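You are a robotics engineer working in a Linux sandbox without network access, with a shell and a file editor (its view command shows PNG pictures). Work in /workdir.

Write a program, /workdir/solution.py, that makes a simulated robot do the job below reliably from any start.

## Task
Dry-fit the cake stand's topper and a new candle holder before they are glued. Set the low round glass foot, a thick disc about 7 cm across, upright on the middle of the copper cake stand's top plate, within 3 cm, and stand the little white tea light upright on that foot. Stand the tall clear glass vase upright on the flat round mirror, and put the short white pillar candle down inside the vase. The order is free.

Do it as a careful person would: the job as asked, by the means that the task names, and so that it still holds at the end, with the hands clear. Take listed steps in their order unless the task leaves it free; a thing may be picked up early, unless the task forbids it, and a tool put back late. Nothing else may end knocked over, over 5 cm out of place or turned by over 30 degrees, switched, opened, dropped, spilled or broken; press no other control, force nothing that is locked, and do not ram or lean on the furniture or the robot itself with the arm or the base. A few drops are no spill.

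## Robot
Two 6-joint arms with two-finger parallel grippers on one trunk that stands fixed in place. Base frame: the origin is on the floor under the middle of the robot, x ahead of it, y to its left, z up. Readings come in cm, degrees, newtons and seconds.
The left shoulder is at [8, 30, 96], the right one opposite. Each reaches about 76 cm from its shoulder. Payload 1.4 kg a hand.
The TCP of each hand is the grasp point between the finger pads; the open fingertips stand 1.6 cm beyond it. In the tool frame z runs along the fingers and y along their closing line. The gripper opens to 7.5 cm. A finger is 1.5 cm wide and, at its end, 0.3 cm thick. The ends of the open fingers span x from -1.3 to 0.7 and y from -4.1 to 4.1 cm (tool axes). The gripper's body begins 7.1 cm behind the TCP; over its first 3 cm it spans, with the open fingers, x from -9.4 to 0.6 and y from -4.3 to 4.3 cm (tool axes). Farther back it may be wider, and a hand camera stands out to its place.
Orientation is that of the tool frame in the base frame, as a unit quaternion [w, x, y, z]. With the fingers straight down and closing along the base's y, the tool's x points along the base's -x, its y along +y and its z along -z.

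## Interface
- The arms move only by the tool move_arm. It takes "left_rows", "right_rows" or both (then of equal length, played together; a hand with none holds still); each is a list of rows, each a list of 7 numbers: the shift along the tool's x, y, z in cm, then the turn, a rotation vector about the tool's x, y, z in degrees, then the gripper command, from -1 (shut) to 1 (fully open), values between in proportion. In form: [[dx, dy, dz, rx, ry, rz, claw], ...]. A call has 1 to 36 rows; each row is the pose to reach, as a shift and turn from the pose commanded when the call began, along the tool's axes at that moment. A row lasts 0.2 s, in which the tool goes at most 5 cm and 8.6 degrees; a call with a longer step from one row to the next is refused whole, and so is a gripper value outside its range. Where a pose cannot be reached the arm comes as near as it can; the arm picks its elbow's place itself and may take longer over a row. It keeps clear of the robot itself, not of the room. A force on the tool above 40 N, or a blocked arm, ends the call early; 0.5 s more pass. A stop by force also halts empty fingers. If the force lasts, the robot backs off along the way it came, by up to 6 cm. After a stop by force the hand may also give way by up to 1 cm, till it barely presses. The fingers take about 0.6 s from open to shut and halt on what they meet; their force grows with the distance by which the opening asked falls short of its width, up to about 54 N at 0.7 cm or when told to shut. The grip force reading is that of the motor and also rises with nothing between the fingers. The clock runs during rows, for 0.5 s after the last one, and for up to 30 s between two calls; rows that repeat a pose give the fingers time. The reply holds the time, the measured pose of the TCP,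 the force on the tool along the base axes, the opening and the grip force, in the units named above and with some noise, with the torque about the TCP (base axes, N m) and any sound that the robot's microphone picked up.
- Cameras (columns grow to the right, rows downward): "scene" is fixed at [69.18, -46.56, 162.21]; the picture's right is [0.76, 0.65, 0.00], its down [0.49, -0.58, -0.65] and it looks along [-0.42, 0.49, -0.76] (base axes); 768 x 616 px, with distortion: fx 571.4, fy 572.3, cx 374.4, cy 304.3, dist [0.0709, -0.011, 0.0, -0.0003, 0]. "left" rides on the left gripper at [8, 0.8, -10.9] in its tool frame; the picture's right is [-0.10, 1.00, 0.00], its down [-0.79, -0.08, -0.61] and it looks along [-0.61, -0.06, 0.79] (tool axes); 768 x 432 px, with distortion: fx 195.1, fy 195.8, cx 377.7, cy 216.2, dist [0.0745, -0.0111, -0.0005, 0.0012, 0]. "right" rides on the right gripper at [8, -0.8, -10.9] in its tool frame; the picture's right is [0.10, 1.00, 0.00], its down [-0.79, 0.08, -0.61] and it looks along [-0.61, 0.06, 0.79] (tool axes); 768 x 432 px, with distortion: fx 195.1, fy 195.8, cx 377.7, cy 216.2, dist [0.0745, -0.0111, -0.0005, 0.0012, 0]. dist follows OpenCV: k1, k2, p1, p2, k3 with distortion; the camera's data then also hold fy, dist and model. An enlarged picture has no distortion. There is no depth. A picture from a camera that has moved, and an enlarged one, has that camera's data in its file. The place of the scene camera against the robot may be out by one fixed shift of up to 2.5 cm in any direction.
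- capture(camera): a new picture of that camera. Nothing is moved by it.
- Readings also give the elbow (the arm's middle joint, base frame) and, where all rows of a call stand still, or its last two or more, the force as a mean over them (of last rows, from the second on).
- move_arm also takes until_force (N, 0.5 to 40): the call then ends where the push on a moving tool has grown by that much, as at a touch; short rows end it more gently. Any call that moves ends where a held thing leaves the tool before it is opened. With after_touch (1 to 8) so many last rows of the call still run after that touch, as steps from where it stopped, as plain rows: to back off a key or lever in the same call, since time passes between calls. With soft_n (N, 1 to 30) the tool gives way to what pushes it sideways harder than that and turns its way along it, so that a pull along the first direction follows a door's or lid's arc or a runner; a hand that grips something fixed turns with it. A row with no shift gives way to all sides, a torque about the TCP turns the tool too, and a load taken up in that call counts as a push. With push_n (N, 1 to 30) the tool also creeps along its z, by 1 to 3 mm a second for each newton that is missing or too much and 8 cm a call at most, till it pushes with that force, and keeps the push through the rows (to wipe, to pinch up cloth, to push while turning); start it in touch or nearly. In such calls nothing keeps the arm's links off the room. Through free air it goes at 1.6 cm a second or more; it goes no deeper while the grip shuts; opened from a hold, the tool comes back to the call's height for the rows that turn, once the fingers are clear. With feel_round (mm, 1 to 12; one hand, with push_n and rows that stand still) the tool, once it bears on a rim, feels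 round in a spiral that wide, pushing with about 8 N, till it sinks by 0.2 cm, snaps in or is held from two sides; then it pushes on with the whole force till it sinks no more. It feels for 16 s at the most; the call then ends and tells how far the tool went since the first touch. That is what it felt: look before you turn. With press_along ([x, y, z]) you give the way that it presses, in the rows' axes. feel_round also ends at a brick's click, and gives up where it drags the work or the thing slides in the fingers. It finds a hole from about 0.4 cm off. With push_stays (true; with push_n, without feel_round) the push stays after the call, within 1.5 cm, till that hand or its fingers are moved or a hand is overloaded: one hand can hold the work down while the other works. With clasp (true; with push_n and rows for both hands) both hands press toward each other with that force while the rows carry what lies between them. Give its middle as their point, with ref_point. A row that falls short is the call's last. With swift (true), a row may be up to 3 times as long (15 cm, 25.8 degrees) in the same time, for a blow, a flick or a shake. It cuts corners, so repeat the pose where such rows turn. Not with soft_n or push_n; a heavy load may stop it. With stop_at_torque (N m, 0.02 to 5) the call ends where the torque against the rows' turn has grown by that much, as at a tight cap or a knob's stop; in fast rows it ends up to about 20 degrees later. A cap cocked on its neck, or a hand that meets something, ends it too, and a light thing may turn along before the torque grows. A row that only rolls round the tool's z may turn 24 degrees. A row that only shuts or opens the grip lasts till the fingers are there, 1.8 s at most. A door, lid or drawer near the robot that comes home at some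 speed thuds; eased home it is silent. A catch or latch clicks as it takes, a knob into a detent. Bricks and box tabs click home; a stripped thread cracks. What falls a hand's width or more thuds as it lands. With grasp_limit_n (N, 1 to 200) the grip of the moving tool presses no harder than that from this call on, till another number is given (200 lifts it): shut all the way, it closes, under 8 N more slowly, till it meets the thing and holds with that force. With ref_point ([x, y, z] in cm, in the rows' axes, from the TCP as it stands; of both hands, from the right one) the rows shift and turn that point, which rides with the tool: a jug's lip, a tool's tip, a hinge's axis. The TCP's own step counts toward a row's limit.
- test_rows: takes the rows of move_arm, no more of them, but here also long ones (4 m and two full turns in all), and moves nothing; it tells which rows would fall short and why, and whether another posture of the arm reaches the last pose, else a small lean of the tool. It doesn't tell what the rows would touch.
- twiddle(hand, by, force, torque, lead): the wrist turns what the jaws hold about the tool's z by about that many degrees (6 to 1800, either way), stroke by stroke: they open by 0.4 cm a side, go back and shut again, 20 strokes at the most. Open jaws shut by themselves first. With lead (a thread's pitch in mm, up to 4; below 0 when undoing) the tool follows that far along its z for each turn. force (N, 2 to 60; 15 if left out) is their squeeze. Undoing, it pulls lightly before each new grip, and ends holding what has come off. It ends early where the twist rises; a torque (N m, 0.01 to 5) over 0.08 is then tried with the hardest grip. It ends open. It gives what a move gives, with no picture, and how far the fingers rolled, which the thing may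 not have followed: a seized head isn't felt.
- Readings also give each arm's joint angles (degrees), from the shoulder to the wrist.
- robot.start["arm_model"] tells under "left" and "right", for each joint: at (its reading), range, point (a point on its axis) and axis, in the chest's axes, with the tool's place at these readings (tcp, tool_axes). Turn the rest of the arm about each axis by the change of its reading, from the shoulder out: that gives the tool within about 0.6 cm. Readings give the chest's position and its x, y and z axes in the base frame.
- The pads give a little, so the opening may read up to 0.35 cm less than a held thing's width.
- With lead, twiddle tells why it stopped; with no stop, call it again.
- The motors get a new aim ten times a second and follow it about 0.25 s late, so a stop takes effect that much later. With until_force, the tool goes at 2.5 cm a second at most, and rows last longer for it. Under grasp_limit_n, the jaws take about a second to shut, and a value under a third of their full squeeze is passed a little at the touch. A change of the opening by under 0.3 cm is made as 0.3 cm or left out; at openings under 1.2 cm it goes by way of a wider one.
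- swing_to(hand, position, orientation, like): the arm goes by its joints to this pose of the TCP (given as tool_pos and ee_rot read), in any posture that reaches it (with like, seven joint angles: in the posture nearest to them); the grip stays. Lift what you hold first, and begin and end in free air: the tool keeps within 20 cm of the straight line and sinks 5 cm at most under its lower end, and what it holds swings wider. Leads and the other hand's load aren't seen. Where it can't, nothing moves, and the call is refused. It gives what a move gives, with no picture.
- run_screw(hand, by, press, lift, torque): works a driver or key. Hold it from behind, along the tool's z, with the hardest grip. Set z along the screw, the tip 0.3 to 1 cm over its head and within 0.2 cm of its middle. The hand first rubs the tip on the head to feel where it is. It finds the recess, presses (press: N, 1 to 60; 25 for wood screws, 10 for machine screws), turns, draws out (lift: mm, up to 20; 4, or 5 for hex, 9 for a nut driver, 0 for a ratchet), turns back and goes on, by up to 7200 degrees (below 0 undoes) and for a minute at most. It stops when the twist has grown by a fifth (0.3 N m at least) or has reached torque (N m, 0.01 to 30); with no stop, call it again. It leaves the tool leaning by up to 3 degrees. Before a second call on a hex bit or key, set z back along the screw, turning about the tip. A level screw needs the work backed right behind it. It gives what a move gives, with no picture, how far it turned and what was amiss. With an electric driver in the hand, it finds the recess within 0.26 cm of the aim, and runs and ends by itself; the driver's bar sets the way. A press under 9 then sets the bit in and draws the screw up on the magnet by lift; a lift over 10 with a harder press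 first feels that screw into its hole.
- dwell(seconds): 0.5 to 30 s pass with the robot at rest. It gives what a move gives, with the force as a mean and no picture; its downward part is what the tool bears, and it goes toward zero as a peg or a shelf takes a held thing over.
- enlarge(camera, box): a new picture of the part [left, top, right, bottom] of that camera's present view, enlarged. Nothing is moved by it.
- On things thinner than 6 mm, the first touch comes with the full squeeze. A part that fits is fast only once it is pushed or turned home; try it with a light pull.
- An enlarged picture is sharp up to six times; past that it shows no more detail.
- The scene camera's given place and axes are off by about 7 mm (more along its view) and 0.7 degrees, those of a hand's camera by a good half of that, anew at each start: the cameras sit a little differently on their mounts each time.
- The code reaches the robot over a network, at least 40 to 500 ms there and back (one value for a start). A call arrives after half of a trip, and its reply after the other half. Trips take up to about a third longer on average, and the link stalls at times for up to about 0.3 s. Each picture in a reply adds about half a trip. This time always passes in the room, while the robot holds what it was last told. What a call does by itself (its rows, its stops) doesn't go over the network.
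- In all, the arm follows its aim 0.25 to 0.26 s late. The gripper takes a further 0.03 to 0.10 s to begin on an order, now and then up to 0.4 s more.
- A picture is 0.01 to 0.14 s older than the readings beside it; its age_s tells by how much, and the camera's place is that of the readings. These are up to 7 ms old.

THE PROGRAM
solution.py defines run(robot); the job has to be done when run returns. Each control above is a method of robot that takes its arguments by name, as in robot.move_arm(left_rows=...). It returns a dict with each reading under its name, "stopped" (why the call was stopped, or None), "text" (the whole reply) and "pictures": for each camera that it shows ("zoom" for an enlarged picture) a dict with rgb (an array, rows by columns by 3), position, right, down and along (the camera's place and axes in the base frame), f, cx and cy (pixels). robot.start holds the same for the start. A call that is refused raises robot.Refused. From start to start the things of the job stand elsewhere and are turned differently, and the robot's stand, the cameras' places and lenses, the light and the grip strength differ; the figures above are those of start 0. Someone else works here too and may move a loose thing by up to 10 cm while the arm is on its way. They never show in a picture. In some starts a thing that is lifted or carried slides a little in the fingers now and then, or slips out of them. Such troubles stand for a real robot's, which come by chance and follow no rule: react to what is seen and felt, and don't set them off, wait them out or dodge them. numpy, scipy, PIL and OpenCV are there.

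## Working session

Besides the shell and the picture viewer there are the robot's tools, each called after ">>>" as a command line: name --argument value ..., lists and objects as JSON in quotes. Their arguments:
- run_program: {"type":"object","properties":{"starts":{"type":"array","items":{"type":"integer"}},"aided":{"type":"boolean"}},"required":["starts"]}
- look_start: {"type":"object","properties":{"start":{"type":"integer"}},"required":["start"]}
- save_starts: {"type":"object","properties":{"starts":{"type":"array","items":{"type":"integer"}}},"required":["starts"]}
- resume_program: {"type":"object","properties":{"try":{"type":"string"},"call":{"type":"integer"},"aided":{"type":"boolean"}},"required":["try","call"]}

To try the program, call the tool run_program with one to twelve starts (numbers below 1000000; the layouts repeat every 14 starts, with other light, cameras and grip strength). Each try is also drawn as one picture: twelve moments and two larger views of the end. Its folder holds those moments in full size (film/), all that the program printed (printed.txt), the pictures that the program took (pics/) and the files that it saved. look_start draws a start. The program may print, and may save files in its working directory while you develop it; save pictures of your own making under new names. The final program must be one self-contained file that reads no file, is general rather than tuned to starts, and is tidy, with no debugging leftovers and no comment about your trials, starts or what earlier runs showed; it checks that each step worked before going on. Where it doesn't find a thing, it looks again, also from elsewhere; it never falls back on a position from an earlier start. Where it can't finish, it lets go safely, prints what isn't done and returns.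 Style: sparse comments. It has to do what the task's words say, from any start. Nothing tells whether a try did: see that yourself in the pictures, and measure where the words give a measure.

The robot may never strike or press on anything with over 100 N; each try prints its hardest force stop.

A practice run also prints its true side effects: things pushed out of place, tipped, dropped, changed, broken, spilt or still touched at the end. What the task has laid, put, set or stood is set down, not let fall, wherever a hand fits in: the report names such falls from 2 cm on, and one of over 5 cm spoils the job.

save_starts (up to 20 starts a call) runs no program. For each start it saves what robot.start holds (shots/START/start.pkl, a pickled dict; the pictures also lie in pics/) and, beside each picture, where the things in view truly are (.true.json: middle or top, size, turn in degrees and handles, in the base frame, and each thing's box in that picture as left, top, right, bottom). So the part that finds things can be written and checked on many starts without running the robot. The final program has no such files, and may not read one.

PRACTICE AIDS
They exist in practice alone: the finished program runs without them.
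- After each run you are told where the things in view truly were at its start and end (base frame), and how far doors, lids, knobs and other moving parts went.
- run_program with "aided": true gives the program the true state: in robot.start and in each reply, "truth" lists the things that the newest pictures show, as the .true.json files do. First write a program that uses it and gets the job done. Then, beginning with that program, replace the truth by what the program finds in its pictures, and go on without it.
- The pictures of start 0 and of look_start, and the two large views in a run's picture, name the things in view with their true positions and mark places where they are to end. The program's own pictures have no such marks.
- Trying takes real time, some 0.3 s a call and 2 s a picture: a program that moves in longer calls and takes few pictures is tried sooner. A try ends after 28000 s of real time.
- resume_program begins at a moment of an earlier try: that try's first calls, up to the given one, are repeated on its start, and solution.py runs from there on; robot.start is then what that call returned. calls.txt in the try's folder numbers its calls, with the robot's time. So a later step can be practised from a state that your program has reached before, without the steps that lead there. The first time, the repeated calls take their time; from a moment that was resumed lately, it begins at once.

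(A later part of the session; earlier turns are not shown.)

```bash
cd /workdir && cat m/a_geom.py m/b_kin.py m/c_room.py
```

```text
"""Sets the glass foot and the tea light on the cake stand, and the vase with the candle on the mirror."""
import itertools
from dataclasses import dataclass

import cv2
import numpy as np
from scipy import ndimage
from scipy.optimize import least_squares
from scipy.spatial.transform import Rotation

TABLE = 76.0
HANDS = ("right", "left")
X, Y, Z = np.eye(3)


class Trouble(Exception):
    """A step did not work."""


# ---------------------------------------------------------------- geometry (cm, radians, 4 x 4 poses)

def shift(by):
    by = np.asarray(by, float)
    pose = np.tile(np.eye(4), by.shape[:-1] + (1, 1))
    pose[..., :3, 3] = by
    return pose


def turn(axis, angle=1.0):
    vector = np.asarray(angle, float)[..., None] * axis
    pose = np.tile(np.eye(4), vector.shape[:-1] + (1, 1))
    pose[..., :3, :3] = Rotation.from_rotvec(vector.reshape(-1, 3)).as_matrix().reshape(pose[..., :3, :3].shape)
    return pose


def twist(six):
    return shift(six[:3]) @ turn(six[3:])


def untwist(pose):
    return np.concatenate([pose[..., :3, 3], Rotation.from_matrix(pose[..., :3, :3]).as_rotvec()], -1)


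def inv(pose):
    return np.linalg.inv(pose)


def apply(pose, points):
    return points @ pose[..., :3, :3].swapaxes(-1, -2) + pose[..., :3, 3].reshape(pose.shape[:-2] + (1,) * (pose.ndim > 2) + (3,))


def norm(vectors):
    return np.linalg.norm(vectors, axis=-1)


def grid(*axes):
    return np.stack(np.meshgrid(*axes, indexing="ij"), -1)


def downward(heading, pitch, roll=0.0):
    """Tool orientation: fingers down, leaning by pitch toward the heading and by roll along the closing line."""
    return turn(Z, heading) @ turn(X, roll) @ turn(Y, np.pi - np.asarray(pitch))


def given_pose(picture):
    pose = shift(picture["position"])
    pose[:3, :3] = Rotation.from_matrix(np.array([picture[axis] for axis in ("right", "down", "along")]).T).as_matrix()
    return pose
from a_geom import *
# ---------------------------------------------------------------- the arm's kinematics and bulk

LINK_STEPS = np.array([[0, 0, 0], [2, 0, 0], [0, 0, 26.4], [-6, 0, 24.5], [0, 0, 7.41], [0, 0, 0]])
LINK_AXES = np.array([Z, Y, Y, Y, X, Z])
WRIST_TO_TCP = np.array([4.4, 0, 16.62])
LOWEST = np.radians([-100, -60, 24, -86, -80, -114])
HIGHEST = np.radians([100, 110, 160, 86, 80, 114])
OPEN = 7.5


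def link_frames(base, joints):
    """The frames of the six links, then of the TCP."""
    frames = [shift(base)]
    for k, (step, axis) in enumerate(zip(LINK_STEPS, LINK_AXES)):
        frames.append(frames[-1] @ shift(step) @ turn(axis, joints[..., k]))
    return frames[1:] + [frames[-1] @ shift(WRIST_TO_TCP)]


def solve_joints(base, pose):
    """Joint angles for TCP poses, elbow up; a pose out of reach gives angles beyond the limits."""
    wrist = pose[..., :3, 3] - pose[..., :3, :3] @ WRIST_TO_TCP - base
    swing = np.arctan2(wrist[..., 1], wrist[..., 0])
    m = turn(Z, -swing) @ pose
    slope = np.arctan2(m[..., 0, 2], m[..., 2, 2]) % (2 * np.pi)
    out = norm(wrist[..., :2]) - LINK_STEPS[1, 0] - LINK_STEPS[4, 2] * np.sin(slope)
    up = wrist[..., 2] - LINK_STEPS[4, 2] * np.cos(slope)
    upper, fore = norm(LINK_STEPS[2:4])
    bend = np.arccos(np.clip((out ** 2 + up ** 2 - upper ** 2 - fore ** 2) / (2 * upper * fore), -1, 1))
    shoulder = np.arctan2(out, up) - np.arctan2(fore * np.sin(bend), upper + fore * np.cos(bend))
    elbow = bend - np.arctan2(LINK_STEPS[3, 0], LINK_STEPS[3, 2])
    return np.stack([swing, shoulder, elbow, slope - shoulder - elbow,
                     -np.arcsin(m[..., 1, 2].clip(-1, 1)), np.arctan2(m[..., 1, 0], m[..., 1, 1])], -1)


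def slack(joints):
    """How far the joints stay from their nearest limit."""
    return np.minimum(joints - LOWEST, HIGHEST - joints).min(-1)


# Spheres (x, y, z, radius) in the frames of link_frames.
BULK = {
    1: np.linspace([0, 0, 9, 4.2], [0, 0, 26.4, 4.2], 5),
    2: np.vstack([np.linspace([-5.5, 0, 4, 3.8], [-6, 0, 24.5, 3.8], 7), [-2, 0, 2, 4.5]]),
    3: np.array([[0, 0, 3.5, 3.8], [-3.5, 0, 7.4, 3.4], [-7, 0, 7.4, 3.4]]),
    6: np.vstack([[[x, y, -8.2, 1.9] for x in (-0.9, -4.4, -7.9) for y in (-2.8, 0, 2.8)],
                  [[-4.4, 0, -11.8, 3.3], [-8.2, 0, -10.3, 1.9], [-4.4, 0, -16, 3.5], [8.9, 0, -12.1, 2.4]],
                  np.linspace([0, 0, -12.3, 1.2], [6, 0, -12.3, 1.2], 4)]),
}
FINGER = np.vstack([[[0.1, 0.15, 1.2, 0.5], [0, 0.3, 0.1, 0.7], [-1.2, 0.3, 0, 0.6], [-0.1, 0.4, -1.4, 0.85],
                     [-2.2, 0.4, -1.4, 0.85]],
                    np.linspace([-0.2, 0.7, -3.1, 1], [-4.2, 0.7, -3.1, 1], 3),
                    np.linspace([-0.4, 1, -4.8, 1.2], [-6.2, 1, -4.8, 1.2], 3),
                    np.linspace([0, 1.8, -6.5, 0.9], [-8.7, 1.8, -6.5, 0.9], 6)])


def finger_spheres(opening):
    finger = FINGER + [0, opening / 2, 0, 0]
    return np.vstack([finger, finger * [1, -1, 1, 1]])


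def placed(frame, spheres):
    centres = apply(frame, spheres[:, :3])
    return np.concatenate([centres, np.broadcast_to(spheres[:, 3:], centres.shape[:-1] + (1,))], -1)
from b_kin import *
# ---------------------------------------------------------------- the things and the room

@dataclass(eq=False)
class Thing:
    """A round thing; its frame lies in the middle of its underside."""
    name: str
    bulk: list                      # cylinders: radius, bottom, top
    outline: list                   # convex pieces: how much greyer than the table, and (radius, height) pairs
    least: float                    # the likeness from which it counts as seen
    seat: float = 0.0               # height of the surface that another thing stands on
    play: float = 0.0               # how far from its middle that thing may stand
    mouth: float = 0.0              # how low the TCP can go over it
    rough: float = 0.0              # how far its true outline strays from the round one
    pose: np.ndarray = None
    missing: bool = True
    mishaps: int = 0

    @property
    def radius(self):
        return max(part[0] for part in self.bulk)

    @property
    def height(self):
        return self.bulk[-1][2]

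    @property
    def place(self):
        return self.pose[:3, 3]

    @property
    def top(self):
        return self.place + self.seat * Z

    def stands_on(self, other):
        if self.missing or other.missing:
            return False
        off = self.place - other.top
        return norm(off[:2]) < other.play and abs(off[2]) < 1

    def box(self, margin):
        side = self.radius + margin
        return apply(self.pose, grid([-side, side], [-side, side], [-1, self.height + 1]).reshape(-1, 3))

    def spheres(self):
        """Small spheres that line the thing from within."""
        rings = []
        for radius, bottom, top in self.bulk:
            size = min(0.8, (top - bottom) / 2)
            for z in np.linspace(bottom + size, top - size, int((top - bottom) / 4) + 1):
                rings.append(np.c_[circle(radius - size, z, 8), np.full(8, size)])
        return np.vstack(rings)


def circle(radius, z, count):
    angles = np.arange(count) * 2 * np.pi / count
    return np.stack([radius * np.cos(angles), radius * np.sin(angles), np.full(count, z)], -1)


def cylinder_gap(spheres, x, y, radius, bottom, top):
    side = np.hypot(spheres[..., 0] - x, spheres[..., 1] - y) - radius
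    end = np.maximum(bottom - spheres[..., 2], spheres[..., 2] - top)
    return np.hypot(side.clip(0), end.clip(0)) + np.maximum(side, end).clip(None, 0) - spheres[..., 3]


class Room:
    """The things of the job, and the tall ones that stand in its way."""

    def __init__(self):
        self.stand = Thing("cake stand", [(4.4, 0, 21), (10.2, 9.5, 11.4), (8.1, 21, 22.9)],
                           [(-0.3, [(7.85, 22.7)]), (-0.3, [(9.95, 10.9)])], 0.13, seat=21.6, play=2.7, rough=0.3)
        self.mirror = Thing("mirror", [(6.35, 0, 0.3)], [(1, [(6.35, 0.3)])], 0.33, seat=0.3, play=2)
        self.vase = Thing("vase", [(4.1, 0, 18)], [(1, [(4.05, 0.1), (4.05, 18)]), (0, [(4, 0.1)]), (0, [(3.95, 18)])],
                          0.17, seat=0.9, play=1.8, mouth=18.3)
        self.candle = Thing("pillar candle", [(2.9, 0, 9.4)],
                            [(1, [(2.8, 0.1), (2.8, 9.1)]), (1, [(2.82, 9.1)]), (0.5, [(2.05, 8.45)])], 0.21)
        self.foot = Thing("glass foot", [(3.6, 0, 1.7), (2.2, 1.7, 2.45)],
                          [(1, [(3.6, 0.25), (2.95, 1.8), (2.1, 2.5)]), (0, [(3.62, 0.06)])], 0.21, seat=2.45, play=1.5)
        self.light = Thing("tea light", [(1.9, 0, 1.7), (0.5, 1.7, 3.6)],
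                           [(0.5, [(1.85, 0.15), (1.85, 1.7)]), (1, [(1.85, 1.7)]), (0.5, [(1.62, 1.7)])], 0.27)
        holders = [Thing("candle holder", [(4.4, 0, top)], [(-1, [(3.95, top)]), (0.5, [(4.25, top - 10.7), (4.25, top)])], 0.15)
                   for top in (19.6, 23.6)]
        spool = Thing("ribbon spool", [(4.8, 0, 5.9)], [(-0.5, [(4.7, 5.8)]), (-0.5, [(1.25, 5.8)]), (0.5, [(4.75, 0.1)])], 0.18)
        self.needed = [self.stand, self.mirror, self.vase, self.candle, self.foot, self.light]
        self.things = [*holders, spool, *self.needed]
        self.goals = {self.vase: self.mirror, self.candle: self.vase, self.foot: self.stand, self.light: self.foot}
        self.stacks = [(self.stand, self.foot, self.light), (self.mirror, self.vase, self.candle)]

    def stack_of(self, thing):
        return next((stack for stack in self.stacks if thing in stack), (thing,))

    def beneath(self, thing):
        """What a thing may touch where it stands."""
        return [self.mirror, *([self.stand] if thing.place[2] > TABLE + 20 else [])]

    def undone(self):
        return [thing for thing, support in self.goals.items() if not thing.stands_on(support)]

    def gaps(self, spheres, ignore=(), table=True):
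        """How far spheres stay from the trunk, the table and the things."""
        x, z, size = spheres[..., 0], spheres[..., 2], spheres[..., 3]
        gap = np.minimum(np.maximum(x - 14, z - 89.5) - size, cylinder_gap(spheres, 0, 0, 6, 0, 200))
        if table:
            gap = np.minimum(gap, z - TABLE - size)
        for thing in self.things:
            if thing.pose is not None and thing not in ignore:
                px, py, pz = thing.place
                for radius, bottom, top in thing.bulk:
                    gap = np.minimum(gap, cylinder_gap(spheres, px, py, radius, pz + bottom, pz + top))
        return gap
```

```bash
cd /workdir && cat m/d_view.py m/e_arm.py m/f_plan.py
```

```text
from c_room import *
# ---------------------------------------------------------------- pictures

MAP_SIZE = (320, 240)


class View:
    """A picture with the pose of its camera, and with what hides parts of it."""

    def __init__(self, picture, pose, cover=(), filled=1):
        self.rgb, self.pose, self.cover, self.filled = picture["rgb"], pose, cover, filled
        self.focal = np.array([picture["f"], picture.get("fy", picture["f"])])
        self.centre = np.array([picture["cx"], picture["cy"]])
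        self.dist = np.array(picture.get("dist", np.zeros(5)))
        self.size = np.array(self.rgb.shape[1::-1])
        self.layers = {}

    @property
    def eye(self):
        return self.pose[:3, 3]

    def seen_from(self, other):
        """The same picture with the pose and the cover of another view."""
        self.pose, self.cover, self.layers = other.pose, other.cover, {}
        return self

    def project(self, points):
        local = (points - self.eye) @ self.pose[:3, :3]
        flat = local[..., :2] / local[..., 2:].clip(1e-3)
        if self.dist.any():
            k1, k2, p1, p2, _ = self.dist
            r2 = (flat ** 2).sum(-1, keepdims=True).clip(0, 5)
            flat = flat * (1 + r2 * (k1 + k2 * r2) + 2 * (flat @ [[p2], [p1]]).clip(-0.1, 0.1)) + r2 * [p2, p1]
        return flat * self.focal + self.centre

    def rays(self, points):
        local = (points - self.eye) @ self.pose[:3, :3]
        return local / norm(local)[..., None]

    def sample(self, image, pixels, outside=0.0):
        flat = pixels.reshape(-1, 2).clip(-9, 30000).astype(np.float32)
        rows = np.pad(flat, ((0, -len(flat) % 1000), (0, 0))).reshape(-1, 1000, 2)
        values = cv2.remap(image, rows, None, cv2.INTER_LINEAR, borderValue=[outside] * 4)
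        return values.reshape(-1, *image.shape[2:])[:len(flat)].reshape(pixels.shape[:-1] + image.shape[2:])

    def clear(self):
        """A small map of the picture: 1 where it shows the room, 0 where something covers it."""
        if "clear" not in self.layers:
            pixels = (grid(*(np.linspace(0, 1, n) for n in MAP_SIZE[::-1]))[..., ::-1] * (self.size - 1)).reshape(-1, 1, 2)
            matrix = np.c_[np.r_[np.diag(self.focal), [[0, 0]]], [*self.centre, 1]]
            rays = np.c_[cv2.undistortPoints(pixels, matrix, self.dist)[:, 0], np.ones(len(pixels))]
            rays = rays / norm(rays)[:, None] @ self.pose[:3, :3].T
            free = np.ones(len(rays), np.float32)
            for *centre, radius in self.cover:
                span = norm(centre - self.eye)
                if span > 1.5 * radius:
                    free[rays @ (centre - self.eye) > np.sqrt(span ** 2 - radius ** 2)] = 0
            self.layers["clear"] = free.reshape(MAP_SIZE[::-1]) * self.filled
        return self.layers["clear"]

    def clearness(self, pixels):
        return self.sample(self.clear(), pixels * (np.array(MAP_SIZE) - 1) / (self.size - 1))

    def shows(self, points):
        return self.clearness(self.project(points)) > 0.9

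    def light(self):
        return np.log(self.rgb.astype(np.float32) + 10)

    def edges(self, blur, pixels):
        """At each pixel: the doubled angle of an edge times its saturated strength, then the way it gets greyer."""
        blur = 2 ** (np.round(2 * np.log2(np.clip(blur, 1, 40))) / 2)
        size = tuple(self.size // max(1, int(blur / 2.5)))
        scale = size / self.size
        if blur not in self.layers:
            wide, fine = blur * scale[0], max(1.0, 0.4 * blur * scale[0])
            pair = self.light() @ np.float32([[0.3, -1], [0.4, 0], [0.3, 1]])
            pair = cv2.GaussianBlur(cv2.resize(pair, size, interpolation=cv2.INTER_AREA), (0, 0), fine)
            gx, gy = (cv2.Sobel(pair, -1, *order, scale=fine / 8) for order in ((1, 0), (0, 1)))
            power = gx ** 2 + gy ** 2 + np.float32([0.008, 0.005]) ** 2
            lines = np.dstack([gx[..., 0] ** 2 - gy[..., 0] ** 2, 2 * gx[..., 0] * gy[..., 0]]) / power[..., :1]
            greyer = np.dstack([gx[..., 1], gy[..., 1]]) / np.sqrt(power[..., 1:])
            field = np.dstack([lines, greyer]) * cv2.resize(self.clear(), size)[..., None]
            field = cv2.GaussianBlur(field, (0, 0), 0.6 * wide) - cv2.blur(field, (int(4 * wide) * 2 + 1,) * 2)
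            self.layers[blur] = (100 * field + 128.5).clip(0, 255).astype(np.uint8)
        return (self.sample(self.layers[blur], (pixels + 0.5) * scale - 0.5, 128) - np.float32(128)) / 100

    def support(self, points, steps, outer, leeway):
        """How well the picture bears out short strokes in space, 1 at best, and what share of them it shows.

        A stroke marked as outer has a thing to its left (in the picture) that is greyer than the table.
        """
        pixels = self.project(points)
        stroke = self.project(points + 0.1 * steps) - pixels
        length = norm(stroke) + 1e-9
        tx, ty = stroke[..., 0] / length, stroke[..., 1] / length
        field = self.edges(leeway * self.focal[0] / np.median(norm(points - self.eye)), pixels)
        fit = field[..., 0] * (ty ** 2 - tx ** 2) - 2 * field[..., 1] * tx * ty
        fit = fit + outer * (field[..., 2] * ty - field[..., 3] * tx)
        length /= length.sum(-1, keepdims=True)
        return (fit * length).sum(-1), (self.clearness(pixels) * length).sum(-1)


def climb(score, spread, leeways, count=300):
    """The parameters near zero with the best score(parameters, leeway), by ever closer random tries."""
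    random, best = np.random.default_rng(0), np.zeros(len(spread))
    for leeway in leeways:
        for closer in (1, 0.5, 0.25):
            tries = best + random.normal(0, closer * leeway / leeways[0], (count, len(spread))) * spread
            tries[0] = best
            scores = score(tries, leeway) - 0.003 * ((tries / spread) ** 2).sum(1)
            best = tries[scores.argmax()]
    return best


def enlarged(robot, camera, view, points, zoom=6):
    """One sharp picture of the part of a view that holds the points, stitched from enlargements of at least that zoom."""
    pixels = view.project(points)
    low, high = pixels.min(0).clip(0, view.size), pixels.max(0).clip(0, view.size)
    if (high - low).min() < 8:
        return view
    counts = np.ceil((high - low) * zoom / view.size).astype(int)
    step = (high - low) / counts
    half = 0.53 * view.size * max(1 / 6, (step / view.size).max())
    tiles = []
    for index in np.ndindex(*counts):
        middle = np.clip(low + (np.array(index) + 0.5) * step, half.clip(0, view.size / 2),
                         (view.size - half).clip(view.size / 2))
        box = np.r_[(middle - half).clip(0), (middle + half).clip(0, view.size)]
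        tiles.append(robot.enlarge(camera=camera, box=box.round().astype(int).tolist())["pictures"]["zoom"])
    focal = tiles[0]["f"]
    spans = np.array([(np.array([[0, 0], tile["rgb"].shape[1::-1]]) - [tile["cx"], tile["cy"]]) * focal / tile["f"]
                      for tile in tiles])
    corner = spans[:, 0].min(0)
    size = tuple(np.round(spans[:, 1].max(0) - corner).astype(int))
    total, weight = np.zeros(size[::-1] + (3,), np.float32), np.zeros(size[::-1], np.float32)
    for tile, span in zip(tiles, spans):
        warp = np.c_[np.eye(2) * focal / tile["f"], span[0] - corner]
        inside = ndimage.distance_transform_cdt(np.pad(np.ones(tile["rgb"].shape[:2]), 1))[1:-1, 1:-1]
        inside = cv2.warpAffine(inside.astype(np.float32), warp, size)
        total += cv2.warpAffine(tile["rgb"], warp, size, borderMode=cv2.BORDER_REPLICATE) * inside[..., None]
        weight += inside
    picture = {"rgb": (total / (weight[..., None] + 1e-6)).round().astype(np.uint8),
               "f": focal, "cx": -corner[0], "cy": -corner[1]}
    return View(picture, view.pose, view.cover, cv2.erode(cv2.resize(weight, MAP_SIZE), None) > 0)
from c_room import *
# ---------------------------------------------------------------- moving an arm

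FRICTION = np.radians([0.18, 0.48, 0.28, 0.18, 0.12, 0.18])
LIMIT_RESERVE = np.radians([20, 6, 8, 1.5, 7, 3.5])


def resample(path, shares, along=None):
    along = np.linspace(0, 1, len(path)) if along is None else along
    return np.stack([np.interp(shares, along, column) for column in path.T], -1)


def straight(start, goal, count):
    way = untwist(inv(start) @ goal) * np.linspace(0, 1, count)[:, None]
    return start @ shift(way[:, :3]) @ turn(way[:, 3:])


class Arm:
    """Joint angles here are the true ones: those read, plus an offset that the hand camera measures."""

    def __init__(self, robot, hand, room):
        self.robot, self.hand, self.room = robot, hand, room
        self.side = 1 if hand == "left" else -1
        self.base = np.add(robot.start["chest position"], [*robot.start["arm_model"][hand]["point"][0][:2], 0])
        self.reply = robot.start
        self.aim = self.read_pose()
        self.given_mount = inv(self.aim) @ given_pose(robot.start["pictures"][hand])
        self.mount = self.given_mount
        self.offset = self.usual_offset = np.zeros(6)
        self.sure = False
        self.lag, self.sense = np.zeros(6), np.zeros(6)
        self.opening = OPEN
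        self.load, self.hold = None, None
        self.random = np.random.default_rng(0)

    def read(self, name):
        return self.reply[f"{self.hand}_{name}"]

    def read_pose(self):
        pose = shift(self.read("tool_pos"))
        pose[:3, :3] = Rotation.from_quat(np.roll(self.read("ee_rot"), -1)).as_matrix()
        return pose

    def tool(self, joints):
        return link_frames(self.base, joints)[-1]

    def solve(self, pose):
        return solve_joints(self.base, pose)

    def slack(self, joints):
        return slack(joints - self.offset)

    @property
    def joints(self):
        return self.solve(self.read_pose()) + self.offset

    @property
    def pose(self):
        return self.tool(self.joints)

    def bulk(self, joints, opening=None):
        """The spheres of the arm without its fingers, and those of the fingers."""
        frames = link_frames(self.base, joints)
        fingers = finger_spheres(self.read("grip_width") if opening is None else opening)
        return np.concatenate([placed(frames[k], part) for k, part in BULK.items()], -2), placed(frames[-1], fingers)

    def gaps(self, joints):
        carried = [placed(self.tool(joints) @ self.hold, self.load.spheres())] if self.load else []
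        return self.room.gaps(np.concatenate([*self.bulk(joints), *carried], -2), ignore=[self.load])

    def send(self, aims, **options):
        steps = untwist(inv(self.aim) @ aims)
        rows = np.c_[steps[:, :3], np.degrees(steps[:, 3:]), np.full(len(steps), 2 * self.opening / OPEN - 1)]
        self.reply = self.robot.move_arm(**{f"{self.hand}_rows": rows.tolist()}, **options)
        self.aim = aims[-1]
        if self.reply["stopped"]:
            self.aim = self.read_pose()
            raise Trouble(f"the {self.hand} arm was stopped")

    def set_fingers(self, opening, force=200):
        self.opening = opening
        self.send(np.array([self.aim] * 2), grasp_limit_n=force)

    def follow(self, path):
        """Runs along a joint path, the slower the nearer to things, leading each joint by its friction."""
        path = resample(path, np.linspace(0, 1, 200))
        pace = np.clip(self.gaps(path[1:]).min(-1) / 1.5, 1, 2.2 if self.load else 3.5)
        aims = [self.solve(self.aim)]
        for before, after in zip(path, path[1:]):
            self.sense = np.clip(self.sense + (after - before) / np.radians(0.2), -1, 1)
            aims.append(after - self.offset + self.lag + self.sense * FRICTION)
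        aims = np.clip(aims, LOWEST - LIMIT_RESERVE, HIGHEST + LIMIT_RESERVE)
        poses = self.tool(aims)
        steps = untwist(inv(poses[:-1]) @ poses[1:])
        along = np.cumsum([0, *np.maximum(norm(steps[:, :3]) / pace, norm(steps[:, 3:]) / np.radians(6)) + 1e-9])
        speeds = np.array([1.0] if along[-1] < 0.5 else [0.25, 0.6, *np.ones(int(along[-1])), 0.6, 0.3, 0.1])
        poses = self.tool(resample(aims, np.cumsum(speeds) / speeds.sum() * along[-1], along))
        for part in np.array_split(poses, (len(poses) + 35) // 36):
            self.send(part)

    def glide(self, goal):
        """Moves the tool in a straight line."""
        path = self.solve(straight(self.pose, goal, 12))
        if self.slack(path[-1]) < -LIMIT_RESERVE.min():
            raise Trouble(f"the {self.hand} arm cannot reach that far")
        self.follow(path)

    def settle(self, goal, within=0.25, tries=3):
        """Works off what the tool trails behind a goal in free air."""
        weights = np.array([1, 1, 1, 10, 10, 10])
        for _ in range(tries):
            now, pose = self.joints, self.pose
            error = untwist(inv(pose) @ goal) * weights
            if norm(error) < within:
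                break
            effect = untwist(inv(pose) @ self.tool(now + 1e-3 * np.eye(6))) * weights * 1e3
            step = np.linalg.solve(effect @ effect.T + 12 * np.eye(6), effect @ error)
            self.lag = self.solve(self.aim) - (now - self.offset) - self.sense * FRICTION
            self.follow(np.array([now, now + 0.9 * step]))

    def route(self, goal):
        """A short joint path that keeps clear of the room, found by bending the straight one at random."""
        knots = np.linspace(self.joints, goal, 5)
        blend = resample(np.eye(5), np.linspace(0, 1, 33))
        bends = np.array([[0, 0.7, 1, 0.7, 0], [0, 1, 0.4, 0, 0], [0, 0, 0.4, 1, 0]]).T
        for spread, count in ((0, 1), (0.3, 120), (0.2, 60), (0.1, 60), (0.05, 60)):
            noise = self.random.normal(0, spread, (count, 3, 6)) * [0.5, 1, 1, 1, 0.5, 0.5]
            noise[0] = 0
            tries = knots + bends @ noise
            tries[:, 1:-1] = tries[:, 1:-1].clip(LOWEST + self.offset, HIGHEST + self.offset)
            paths = blend @ tries
            gaps = self.gaps(paths).min(-1)
            tools = self.tool(paths)
            steps = norm(np.diff(tools[..., :3, 3], axis=1)) + 10 * norm(np.diff(paths, axis=1))
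            strain = 3 * (3.5 - gaps).clip(0) ** 2
            if self.load:
                strain += 10 * (1 - (tools @ self.hold)[..., 2, 2])
            best = np.argmin((steps * (1 + strain[:, 1:] + strain[:, :-1])).sum(1))
            knots, gaps = tries[best], gaps[best]
            if gaps.min() > min(3, gaps[0] - 0.05, gaps[-1] - 0.05):
                break
        if gaps.min() < min(1.5, gaps[0] - 0.3, gaps[-1] - 0.3):
            raise Trouble(f"there is no free way for the {self.hand} arm")
        return knots

    def travel(self, goal):
        if not self.load:
            self.lag, self.offset = np.zeros(6), self.usual_offset
        if norm(self.solve(goal) - self.joints) > 0.04:
            self.follow(self.route(self.solve(goal)))

    def rise(self):
        """Lifts the hand over everything: aside as little as needed, then straight up."""
        now, ways = self.pose, []
        heading = np.arctan2(*(now[:2, 3] - self.base[:2])[::-1])
        for step, pitch in itertools.product(grid(np.arange(-6, 1, 1.5), np.arange(-6, 9.1, 1.5), [0]).reshape(-1, 3),
                                             np.radians([15, 22, 30])):
            aside = shift(step) @ now
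            top = shift([*aside[:2, 3], 107]) @ downward(heading, pitch)
            path = self.solve(np.concatenate([straight(now, aside, 4), straight(aside, top, 10)]))
            if self.slack(path[4:]).min() > 0:
                gaps = self.gaps(path)
                strain = 3 * ((2.5 - gaps[4:]).clip(0) ** 2).max(1).sum() + 30 * (gaps[0].clip(None, 1.5) - gaps[1:4]).clip(0).max()
                ways.append((norm(step) + 5 * pitch + strain, path))
        if not ways:
            raise Trouble(f"the {self.hand} hand cannot be lifted")
        path = min(ways, key=lambda way: way[0])[1]
        self.follow(path[:4])
        self.follow(path[4:])

    def outlook(self, swing, reach=34, height=107, pitch=20, spin=0):
        """A pose above everything; swing counts in degrees toward the other arm."""
        heading = -self.side * np.radians(swing)
        place = [self.base[0] + reach * np.cos(heading), self.base[1] + reach * np.sin(heading), height]
        return shift(place) @ downward(heading, np.radians(pitch)) @ turn(Z, np.radians(spin))

    def park(self):
        self.travel(self.outlook(-50, reach=26))
from e_arm import *
# ---------------------------------------------------------------- choosing how to move a thing

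HEADINGS = turn(Z, np.radians(np.arange(0, 360, 10)))
HOVER = 2.8


@dataclass
class Grip:
    """How a thing is taken: a point of the tool is brought to a point of the thing."""
    on_tool: tuple
    on_thing: list                  # the choices
    best_pitch: float
    opening: float
    width: tuple                    # least and most that the fingers read while they hold it
    force: float
    rise: float                     # how far above the grasp the hand comes and goes
    press: float = 0.0              # how far beyond the table the fingertips are aimed

    def choices(self):
        """Tool poses in the thing's frame, and what each costs."""
        for point, pitch in itertools.product(self.on_thing, range(-10, 61, 5)):
            cost = ((pitch - self.best_pitch) / 15) ** 2
            yield shift(point) @ downward(0, np.radians(pitch)) @ shift(np.negative(self.on_tool)), cost


GRIPS = {
    "vase": Grip((-1.2, 0, -1.2), [(0, 3.95, 17.7), (0, -3.95, 17.7)], 20, 3.4, (0.15, 1.2), 200, 5.5),
    "pillar candle": Grip((-0.2, 0, 1.3), [(0, 0, 7.9)], 25, OPEN, (4.9, 6.1), 200, 4.2),
    "glass foot": Grip((0.3, 0, 1.6), [(0, 0, 0.1)], 15, OPEN, (6.5, 7.3), 30, 4.5, press=0.8),
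    "tea light": Grip((0, 0, 1.3), [(0, 0, 0.9)], 15, 5.8, (3.1, 4.1), 20, 4.5),
}


@dataclass
class Move:
    cost: float
    thing: Thing
    arm: Arm = None
    grasp: np.ndarray = None        # the tool in the thing's frame


def stance_costs(arm, tools, rise, opening, touched, held=None):
    """What it costs to stand at each tool pose and to rise from it; infinite where the arm can't."""
    joints = arm.solve(shift(np.linspace(0, rise, 3)[:, None] * Z)[:, None] @ tools)
    reserve = np.degrees(arm.slack(joints).min(0))
    able = reserve > 1
    costs = np.full(len(tools), np.inf)
    if able.any():
        joints = joints[:, able]
        body, fingers = arm.bulk(joints, opening)
        gap = np.minimum(arm.room.gaps(body, [held]).min((0, 2)), arm.room.gaps(fingers, touched, table=False).min((0, 2)) + 0.5)
        stretch = (40 - np.degrees(joints[..., 2].min(0))).clip(0)
        costs[able] = (np.where(gap > 0.7, (4 - gap).clip(0) ** 2, np.inf) + ((8 - reserve[able]).clip(0) / 5) ** 2
                       + (stretch / 12) ** 2 + joints[0, :, 4] ** 2 + 0.5 * joints[0, :, 5] ** 2)
    return costs


def release_poses(support, grasps):
    """Tool poses that let go of a thing on the support, and how far above them the thing clears its top."""
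    seated = shift(support.top) @ grasps
    short = np.clip(support.place[2] + support.mouth - seated[..., 2, 3].min(), 0, None)
    return shift(short * Z) @ seated, support.height + HOVER - support.seat - short


def best_release(arm, thing, support, grasp):
    """The cost of setting the thing on the support with this grasp, and the grasp turned to its best heading."""
    tools, rise = release_poses(support, HEADINGS @ grasp)
    touched = [thing, support, arm.room.goals.get(support)]
    costs = stance_costs(arm, tools, rise, GRIPS[thing.name].opening, touched, thing)
    return costs.min(), HEADINGS[costs.argmin()] @ grasp


def best_move(arms, thing):
    grip, best = GRIPS[thing.name], Move(np.inf, thing)
    for arm, (grasp, cost) in itertools.product(arms, sorted(grip.choices(), key=lambda choice: choice[1])):
        cost += thing.mishaps * arm.random.uniform(0, 1.5)
        if cost < best.cost:
            costs = cost + stance_costs(arm, thing.pose @ HEADINGS @ grasp, grip.rise, grip.opening,
                                        [thing, *arm.room.beneath(thing)])
            if costs.min() < best.cost:
                costs += best_release(arm, thing, arm.room.goals[thing], grasp)[0]
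            if costs.min() < best.cost:
                best = Move(costs.min(), thing, arm, HEADINGS[costs.argmin()] @ grasp)
    return best


def next_move(arms, room):
    """The first move of the order that leaves the hands the most room."""
    known = {}

    def cheapest():
        undone = tuple(room.undone())
        if undone not in known:
            options = []
            for thing in undone:
                support, pose = room.goals[thing], thing.pose
                if not (thing.missing or support.missing or support in undone):
                    move = best_move(arms, thing)
                    thing.pose = shift(support.top)
                    options.append((min(move.cost, 100) + 0.99 * cheapest()[0], move))
                    thing.pose = pose
            known[undone] = min(options, key=lambda option: (option[1].arm is None, option[0]), default=(0, None))
        return known[undone]

    return cheapest()[1]
```

```bash
cd /workdir && cat m/g_calib.py m/h_find.py m/i_eyes.py
```

```text
from d_view import *
from f_plan import *
# ---------------------------------------------------------------- where the cameras truly are, by the table's grain

CELL = 0.125
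TABLE_CELLS = grid(np.arange(15, 95, CELL), np.arange(-50, 50, CELL), [TABLE])[:, :, 0]
PATCH = 18


def grain(view):
    """The fine pattern of the table top as from above, and where the view shows it sharply enough."""
    span = norm(TABLE_CELLS - view.eye)
    seen = view.shows(TABLE_CELLS) & (span ** 2 / (view.eye[2] - TABLE) < 0.5 * view.focal[0])
    light = view.sample(view.light() @ np.float32([0.15, 0.4, 0.45]), view.project(TABLE_CELLS))
    mask = seen.astype(np.float32)
    fine, coarse = (cv2.GaussianBlur(light * mask, (0, 0), s) / (cv2.GaussianBlur(mask, (0, 0), s) + 1e-6)
                    for s in (1.3, 5))
    return np.tanh((fine - coarse) * mask / 0.03), seen


def peak_offset(before, top, after):
    return 0.5 * (after - before) / (2 * top - before - after + 1e-9)


def match_grain(chart, view, reach):
    """Pairs of table points: where the view puts a patch of grain, and where the chart has it."""
    pattern, seen = grain(view)
    whole = ndimage.minimum_filter(seen, 2 * PATCH + 1, mode="constant")
    padded, pairs = np.pad(chart, reach), []
    for i, j in np.argwhere(whole[::PATCH, ::PATCH]) * PATCH:
        patch = pattern[i - PATCH:i + PATCH + 1, j - PATCH:j + PATCH + 1]
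        fit = cv2.matchTemplate(padded[i - PATCH:i + PATCH + 2 * reach + 1, j - PATCH:j + PATCH + 2 * reach + 1],
                                patch, cv2.TM_CCOEFF_NORMED)
        a, b = np.unravel_index(fit.argmax(), fit.shape)
        if fit[a, b] > 0.45 and 0 < min(a, b) and max(a, b) < 2 * reach:
            moved = [a + peak_offset(*fit[a - 1:a + 2, b]) - reach, b + peak_offset(*fit[a, b - 1:b + 2]) - reach, 0]
            pairs.append([TABLE_CELLS[i, j], TABLE_CELLS[i, j] + CELL * np.array(moved)])
    pairs = np.array(pairs).reshape(-1, 2, 3)
    if len(pairs) < 8:
        return pairs[:0]
    _, agree = cv2.findHomography(pairs[:, 0, :2], pairs[:, 1, :2], cv2.RANSAC, 0.3, maxIters=5000)
    return pairs[agree.ravel() > 0]


def on_table(pose, rays):
    along = rays @ pose[:3, :3].T
    return pose[:3, 3] + along * (TABLE - pose[2, 3]) / along[:, 2:]


class Shot:
    """A picture from a hand camera, tied to the chart of the table."""
    WANDER = np.radians([0.25, 0.25, 0.3, 0.5, 0.5, 0.5])
    OFFSET = np.radians([1, 1, 1.5, 3, 3, 3])

    def __init__(self, arm):
        self.arm, self.offset = arm, arm.offset
        self.picture = arm.robot.capture(camera=arm.hand)["pictures"][arm.hand]
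        self.read = arm.solve(given_pose(self.picture) @ inv(arm.given_mount))
        self.own_parts = placed(inv(arm.pose), np.vstack(arm.bulk(arm.joints)))
        self.rays = self.points = np.zeros((0, 3))

    def camera(self, offset):
        return self.arm.tool(self.read + offset) @ self.arm.mount

    def view(self):
        return View(self.picture, self.camera(self.offset), placed(self.arm.tool(self.read + self.offset), self.own_parts))

    def misses(self, offset, points):
        local = apply(inv(self.camera(offset)), points)
        miss = (local / norm(local)[:, None] - self.rays) / 0.003
        return (miss / (1 + (miss ** 2).sum(1, keepdims=True) / 4) ** 0.3).ravel()

    def tie(self, chart, reaches, spread):
        """Finds the joint offsets that lay the picture on the chart; tells whether that worked."""
        first = self.offset
        for reach in reaches:
            view = self.view()
            pairs = match_grain(chart, view, reach)
            self.rays, self.points = view.rays(pairs[:, 0]), pairs[:, 1]
            self.offset = least_squares(lambda offset: np.r_[self.misses(offset, self.points),
                                                             (offset - self.arm.usual_offset) / spread],
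                                        self.offset, x_scale=0.01).x
        if len(self.points) < 25:
            self.offset = first
        return len(self.points) >= 25


def adjust(given, charted, shots):
    """Fits the scene camera's pose and all the shots' offsets together; the chart was drawn from the pose charted."""
    scene_rays = [apply(inv(charted), shot.points) for shot in shots]
    groups = [[k for k, shot in enumerate(shots) if shot.arm is arm] for arm in dict.fromkeys(shot.arm for shot in shots)]

    def misses(x):
        pose, offsets = given @ twist(x[:6]), x[6:].reshape(-1, 6)
        parts = [x[:3] / 1.5, x[3:6] / np.radians(0.6)]
        parts += [shot.misses(offset, on_table(pose, rays)) for shot, offset, rays in zip(shots, offsets, scene_rays)]
        for group in groups:
            usual = offsets[group].mean(0)
            parts += [usual / Shot.OFFSET, ((offsets[group] - usual) / Shot.WANDER).ravel()]
        return np.concatenate(parts)

    first = np.concatenate([untwist(inv(given) @ charted)] + [shot.offset for shot in shots])
    x = least_squares(misses, first, x_scale="jac", max_nfev=25).x
    for shot, offset in zip(shots, x[6:].reshape(-1, 6)):
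        shot.offset = offset
    for group in groups:
        arm = shots[group[0]].arm
        arm.offset = arm.usual_offset = np.mean([shots[k].offset for k in group], 0)
    return given @ twist(x[:6])


FINGER_EDGE = np.array([[0.7, 1.1, -2.4], [0.7, 0.7, -1.0], [0.7, 0.2, 1.55], [0.7, 0, 1.6], [-0.3, 0, 1.6], [-3.1, 0, -1.3]])


def measure_mount(arm, views):
    """Moves the hand camera's mount until the open fingers lie where the views, all from the given mount, show them."""
    line = resample(FINGER_EDGE, np.linspace(0, 1, 41)) + [0, OPEN / 2, 0]
    lines = np.array([line, line * [1, -1, 1]])
    points, steps = (lines[:, 1:] + lines[:, :-1]).reshape(-1, 3) / 2, np.diff(lines, axis=1).reshape(-1, 3)

    def score(moves, leeway):
        return np.mean([view.support(points - moves[:, None], steps, 0, leeway)[0] for view in views], 0)

    move = climb(score, np.full(3, 0.4), (0.16, 0.08, 0.04), 600)
    if score(move[None], 0.08)[0] > 0.3:
        arm.mount = shift(move) @ arm.given_mount
from g_calib import *
# ---------------------------------------------------------------- finding things by their outlines

def strokes(outline, poses, eye, count):
    """Short strokes along a thing's outline as seen from the eye, for each of its poses."""
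    local = apply(inv(poses), eye[None])[:, 0]
    away, above = norm(local[:, :2])[:, None] + 1e-6, local[:, 2:]
    frames = poses @ turn(Z, np.arctan2(local[:, 1], local[:, 0]))
    points, steps, tints = [], [], []
    for tint, profile in outline:
        r, z = np.array(profile, float).T
        grazing = np.arccos(np.clip((r[:-1] + np.diff(r) / np.diff(z) * (above - z[:-1])) / away, -1, 1))
        angles = np.c_[np.pi * (above < z[0]), grazing.repeat(2, 1), np.pi * (above > z[-1])]
        blend = resample(np.eye(2 * len(r)), np.linspace(0, 1, count * max(2, 2 * len(r) - 1) + 1)).T
        r, z, angles = r.repeat(2) @ blend, z.repeat(2) @ blend, angles @ blend
        half = np.stack([r * np.cos(angles), r * np.sin(angles), z + 0 * angles], -1)
        line = apply(frames, np.concatenate([half, half[:, -2::-1] * [1, -1, 1]], 1))
        points.append(line[:, :-1])
        steps.append(np.diff(line, axis=1))
        tints.append(np.full(line.shape[1] - 1, tint))
    return np.concatenate(points, 1), np.concatenate(steps, 1), np.concatenate(tints)


def likeness(thing, poses, views, leeway):
    """How well the views bear out the thing at each pose. Glare can blind a view, so the better ones count more."""
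    count, leeway = int(np.clip(2.5 / leeway, 4, 16)), max(leeway, thing.rough)
    fit, shown = np.stack([view.support(*strokes(thing.outline, poses, view.eye, count), leeway) for view in views], 1)
    weights = np.linspace(1, 0.4, len(views))[np.argsort(-fit, 0).argsort(0)]
    return (weights * fit).sum(0) / ((weights * shown).sum(0) + 0.3 * np.sqrt(weights.sum(0)))


def sightings(thing, views, places):
    """The best fits of the upright thing on a grid of places, as (likeness, place)."""
    step = norm(places[0, 1] - places[0, 0])
    coarse = np.concatenate([likeness(thing, shift(part), views, 0.6 * step)
                             for part in np.array_split(places.reshape(-1, 3), places.size // 4000 + 1)])
    coarse = coarse.reshape(places.shape[:2])
    peaks = coarse == ndimage.maximum_filter(coarse, 3)
    for place in places[peaks][np.argsort(-coarse[peaks])[:2 + len(places) // 6]]:
        move = climb(lambda moves, leeway: likeness(thing, shift(place + moves @ [X, Y]), views, leeway),
                     np.full(2, 0.6 * step), (0.25, 0.12), 25)
        place = place + move @ [X, Y]
        yield sum(likeness(thing, shift([place]), views, leeway)[0] for leeway in (0.25, 0.12)) / 2, place


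def patch(middle, reach):
    steps = np.linspace(-reach, reach, int(13 + 1.6 * reach))
    return middle + grid(steps, steps, [0])[:, :, 0]


def aim_error(thing, view, sure):
    """How far a hand's view has a thing from its place; a camera that is unsure of its own may also be off in height."""
    def score(moves, leeway):
        return likeness(thing, shift(moves) @ thing.pose, [view], leeway)

    move = climb(score, np.array([0.3, 0.3, 1e-3 if sure else 0.25]), (0.2, 0.1, 0.05), 80)
    return move * (score(move[None], 0.1)[0] > 0.8 * thing.least)


def measure_hold(arm, views):
    """Finds how the load has slid and turned in the fingers."""
    tool = arm.pose
    pinch, side = apply(tool, np.array(GRIPS[arm.load.name].on_tool)), tool[:3, 1]
    axes = np.array([np.cross(side, Z), side, Z])

    def poses(moves):
        return shift(pinch + moves[:, :3] @ axes) @ turn(moves[:, 3:] @ axes[:2]) @ shift(-pinch) @ tool @ arm.hold

    def score(moves, leeway):
        return likeness(arm.load, poses(moves), views, leeway)

    lean = 0.07 if arm.load.height > 5 else 0.03
    move = climb(score, np.array([0.25, 0.2, 0.6, lean / 2, lean]), (0.4, 0.2, 0.1), 200)[None]
    if score(move, 0.15)[0] > 0.6 * arm.load.least:
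        arm.hold = inv(tool) @ poses(move)[0]
from h_find import *
# ---------------------------------------------------------------- looking

WORK_BOX = grid([22, 80], [-42, 44], [TABLE, TABLE + 14]).reshape(-1, 3)
WORK_PLACES = grid(np.arange(22, 82, 0.8), np.arange(-42, 50, 0.8), [TABLE])[:, :, 0]
FINGER_BOX = grid([-3, 3], [-6, 6], [-2.5, 3]).reshape(-1, 3)
OUTLOOKS = {"right": [(5, 36, 107, 22, -30), (35, 40, 105, 22, 0), (30, 44, 106, 28, 60), (55, 44, 106, 28, 50)],
            "left": [(30, 38, 108, 28, 0), (50, 40, 106, 28, -10), (50, 44, 106, 30, -60), (60, 48, 106, 32, -70)]}


class Eyes:
    def __init__(self, robot, room, arms):
        self.robot, self.room, self.arms = robot, room, arms
        self.given = self.pose = given_pose(robot.start["pictures"]["scene"])
        self.chart = None

    def scene_view(self, points=WORK_BOX, zoom=2.4):
        picture = self.robot.capture(camera="scene")["pictures"]["scene"]
        cover = np.vstack([part for arm in self.arms for part in arm.bulk(arm.joints)])
        return enlarged(self.robot, "scene", View(picture, self.pose, cover), points, zoom)

    def hand_view(self, arm):
        """A picture from where the arm stands; it also tells the arm where that truly is."""
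        shot = Shot(arm)
        arm.sure = shot.tie(self.chart, (16, 4), 2 * Shot.WANDER if arm.load else Shot.WANDER)
        arm.offset = shot.offset
        return shot.view()

    def close_views(self, arm, wide, *things):
        """The things, enlarged from the hand's view and from the scene camera."""
        points = np.vstack([thing.box(2.5) for thing in things])
        return [enlarged(self.robot, arm.hand, wide, points, 1), self.scene_view(points, 1)]

    def survey(self):
        """Lifts the arms one by one, ties all cameras to the table's grain and finds the things."""
        shots, wide = [], []
        for arm in self.arms:
            arm.set_fingers(0)
            arm.rise()
            arm.set_fingers(OPEN)
            tips = []
            for outlook in OUTLOOKS[arm.hand]:
                arm.travel(arm.outlook(*outlook))
                shots.append(Shot(arm))
                wide.append(enlarged(self.robot, arm.hand, shots[-1].view(), WORK_BOX, 2))
                tips.append(enlarged(self.robot, arm.hand, View(shots[-1].picture, arm.given_mount), FINGER_BOX, 1))
            arm.park()
            measure_mount(arm, tips)
            scene = self.scene_view()
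            chart = grain(scene)[0]
            tied = [shot for shot in shots if shot.tie(chart, (56, 10, 4), Shot.OFFSET)]
            if not any(shot.arm is arm for shot in tied):
                raise Trouble(f"the {arm.hand} camera cannot be tied to the table")
            scene.pose = self.pose = adjust(self.given, self.pose, tied)
            views = [scene] + [view.seen_from(shot.view()) for shot, view in zip(shots, wide) if shot in tied]
            self.search(self.room.stand, views)
        self.chart = sum(grain(view)[0] for view in [scene, *views])
        for thing in self.room.things:
            self.search(thing, views)

    def look_around(self):
        """Views of the whole table from above; the arms end parked."""
        views = []
        for arm in self.arms:
            arm.park()
        for arm in self.arms:
            for outlook in OUTLOOKS[arm.hand]:
                arm.travel(arm.outlook(*outlook))
                view = self.hand_view(arm)
                if arm.sure:
                    views.append(enlarged(self.robot, arm.hand, view, WORK_BOX, 2))
            arm.park()
        return [self.scene_view(), *views]

    def best_sighting(self, thing, views, grids):
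        """The likeness and place of the best fit that leaves room for the other things."""
        others = [other for other in self.room.things if not other.missing and other not in self.room.stack_of(thing)]
        found = [sighting for places in grids for sighting in sightings(thing, views, places)]
        free = [(fit, place) for fit, place in found
                if all(norm(place - other.place) > 0.8 * (thing.bulk[0][0] + other.bulk[0][0]) for other in others)]
        return max(free, key=lambda sighting: sighting[0], default=(0, None))

    def search(self, thing, views):
        """Looks for a thing all over the table and on what it belongs on; tells whether it is seen."""
        stack = self.room.stack_of(thing)
        seats = [patch(lower.top, lower.bulk[-1][0]) for lower in stack[:stack.index(thing)] if not lower.missing]
        fit, place = self.best_sighting(thing, views, [WORK_PLACES, *seats])
        if fit > thing.least:
            thing.pose, thing.missing = shift(place), False
        return fit > thing.least

    def locate(self, thing, views, reach=2.4):
        """Looks for a thing near its last place; tells whether it is seen."""
        fit, place = self.best_sighting(thing, views, [patch(thing.place, reach)])
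        if fit > thing.least:
            thing.pose = shift(place)
        return fit > thing.least

    def notice_moves(self, things, views):
        """Follows things that someone has moved across the table; tells whether there were any."""
        moved = False
        for thing in things:
            here = self.best_sighting(thing, views, [patch(thing.place, 1.6)])[0]
            if here < 1.3 * thing.least:
                fit, place = self.best_sighting(thing, views, [patch([*thing.place[:2], TABLE], 12)])
                if fit > max(thing.least, 1.6 * here):
                    thing.pose, moved = shift(place), True
        return moved
```

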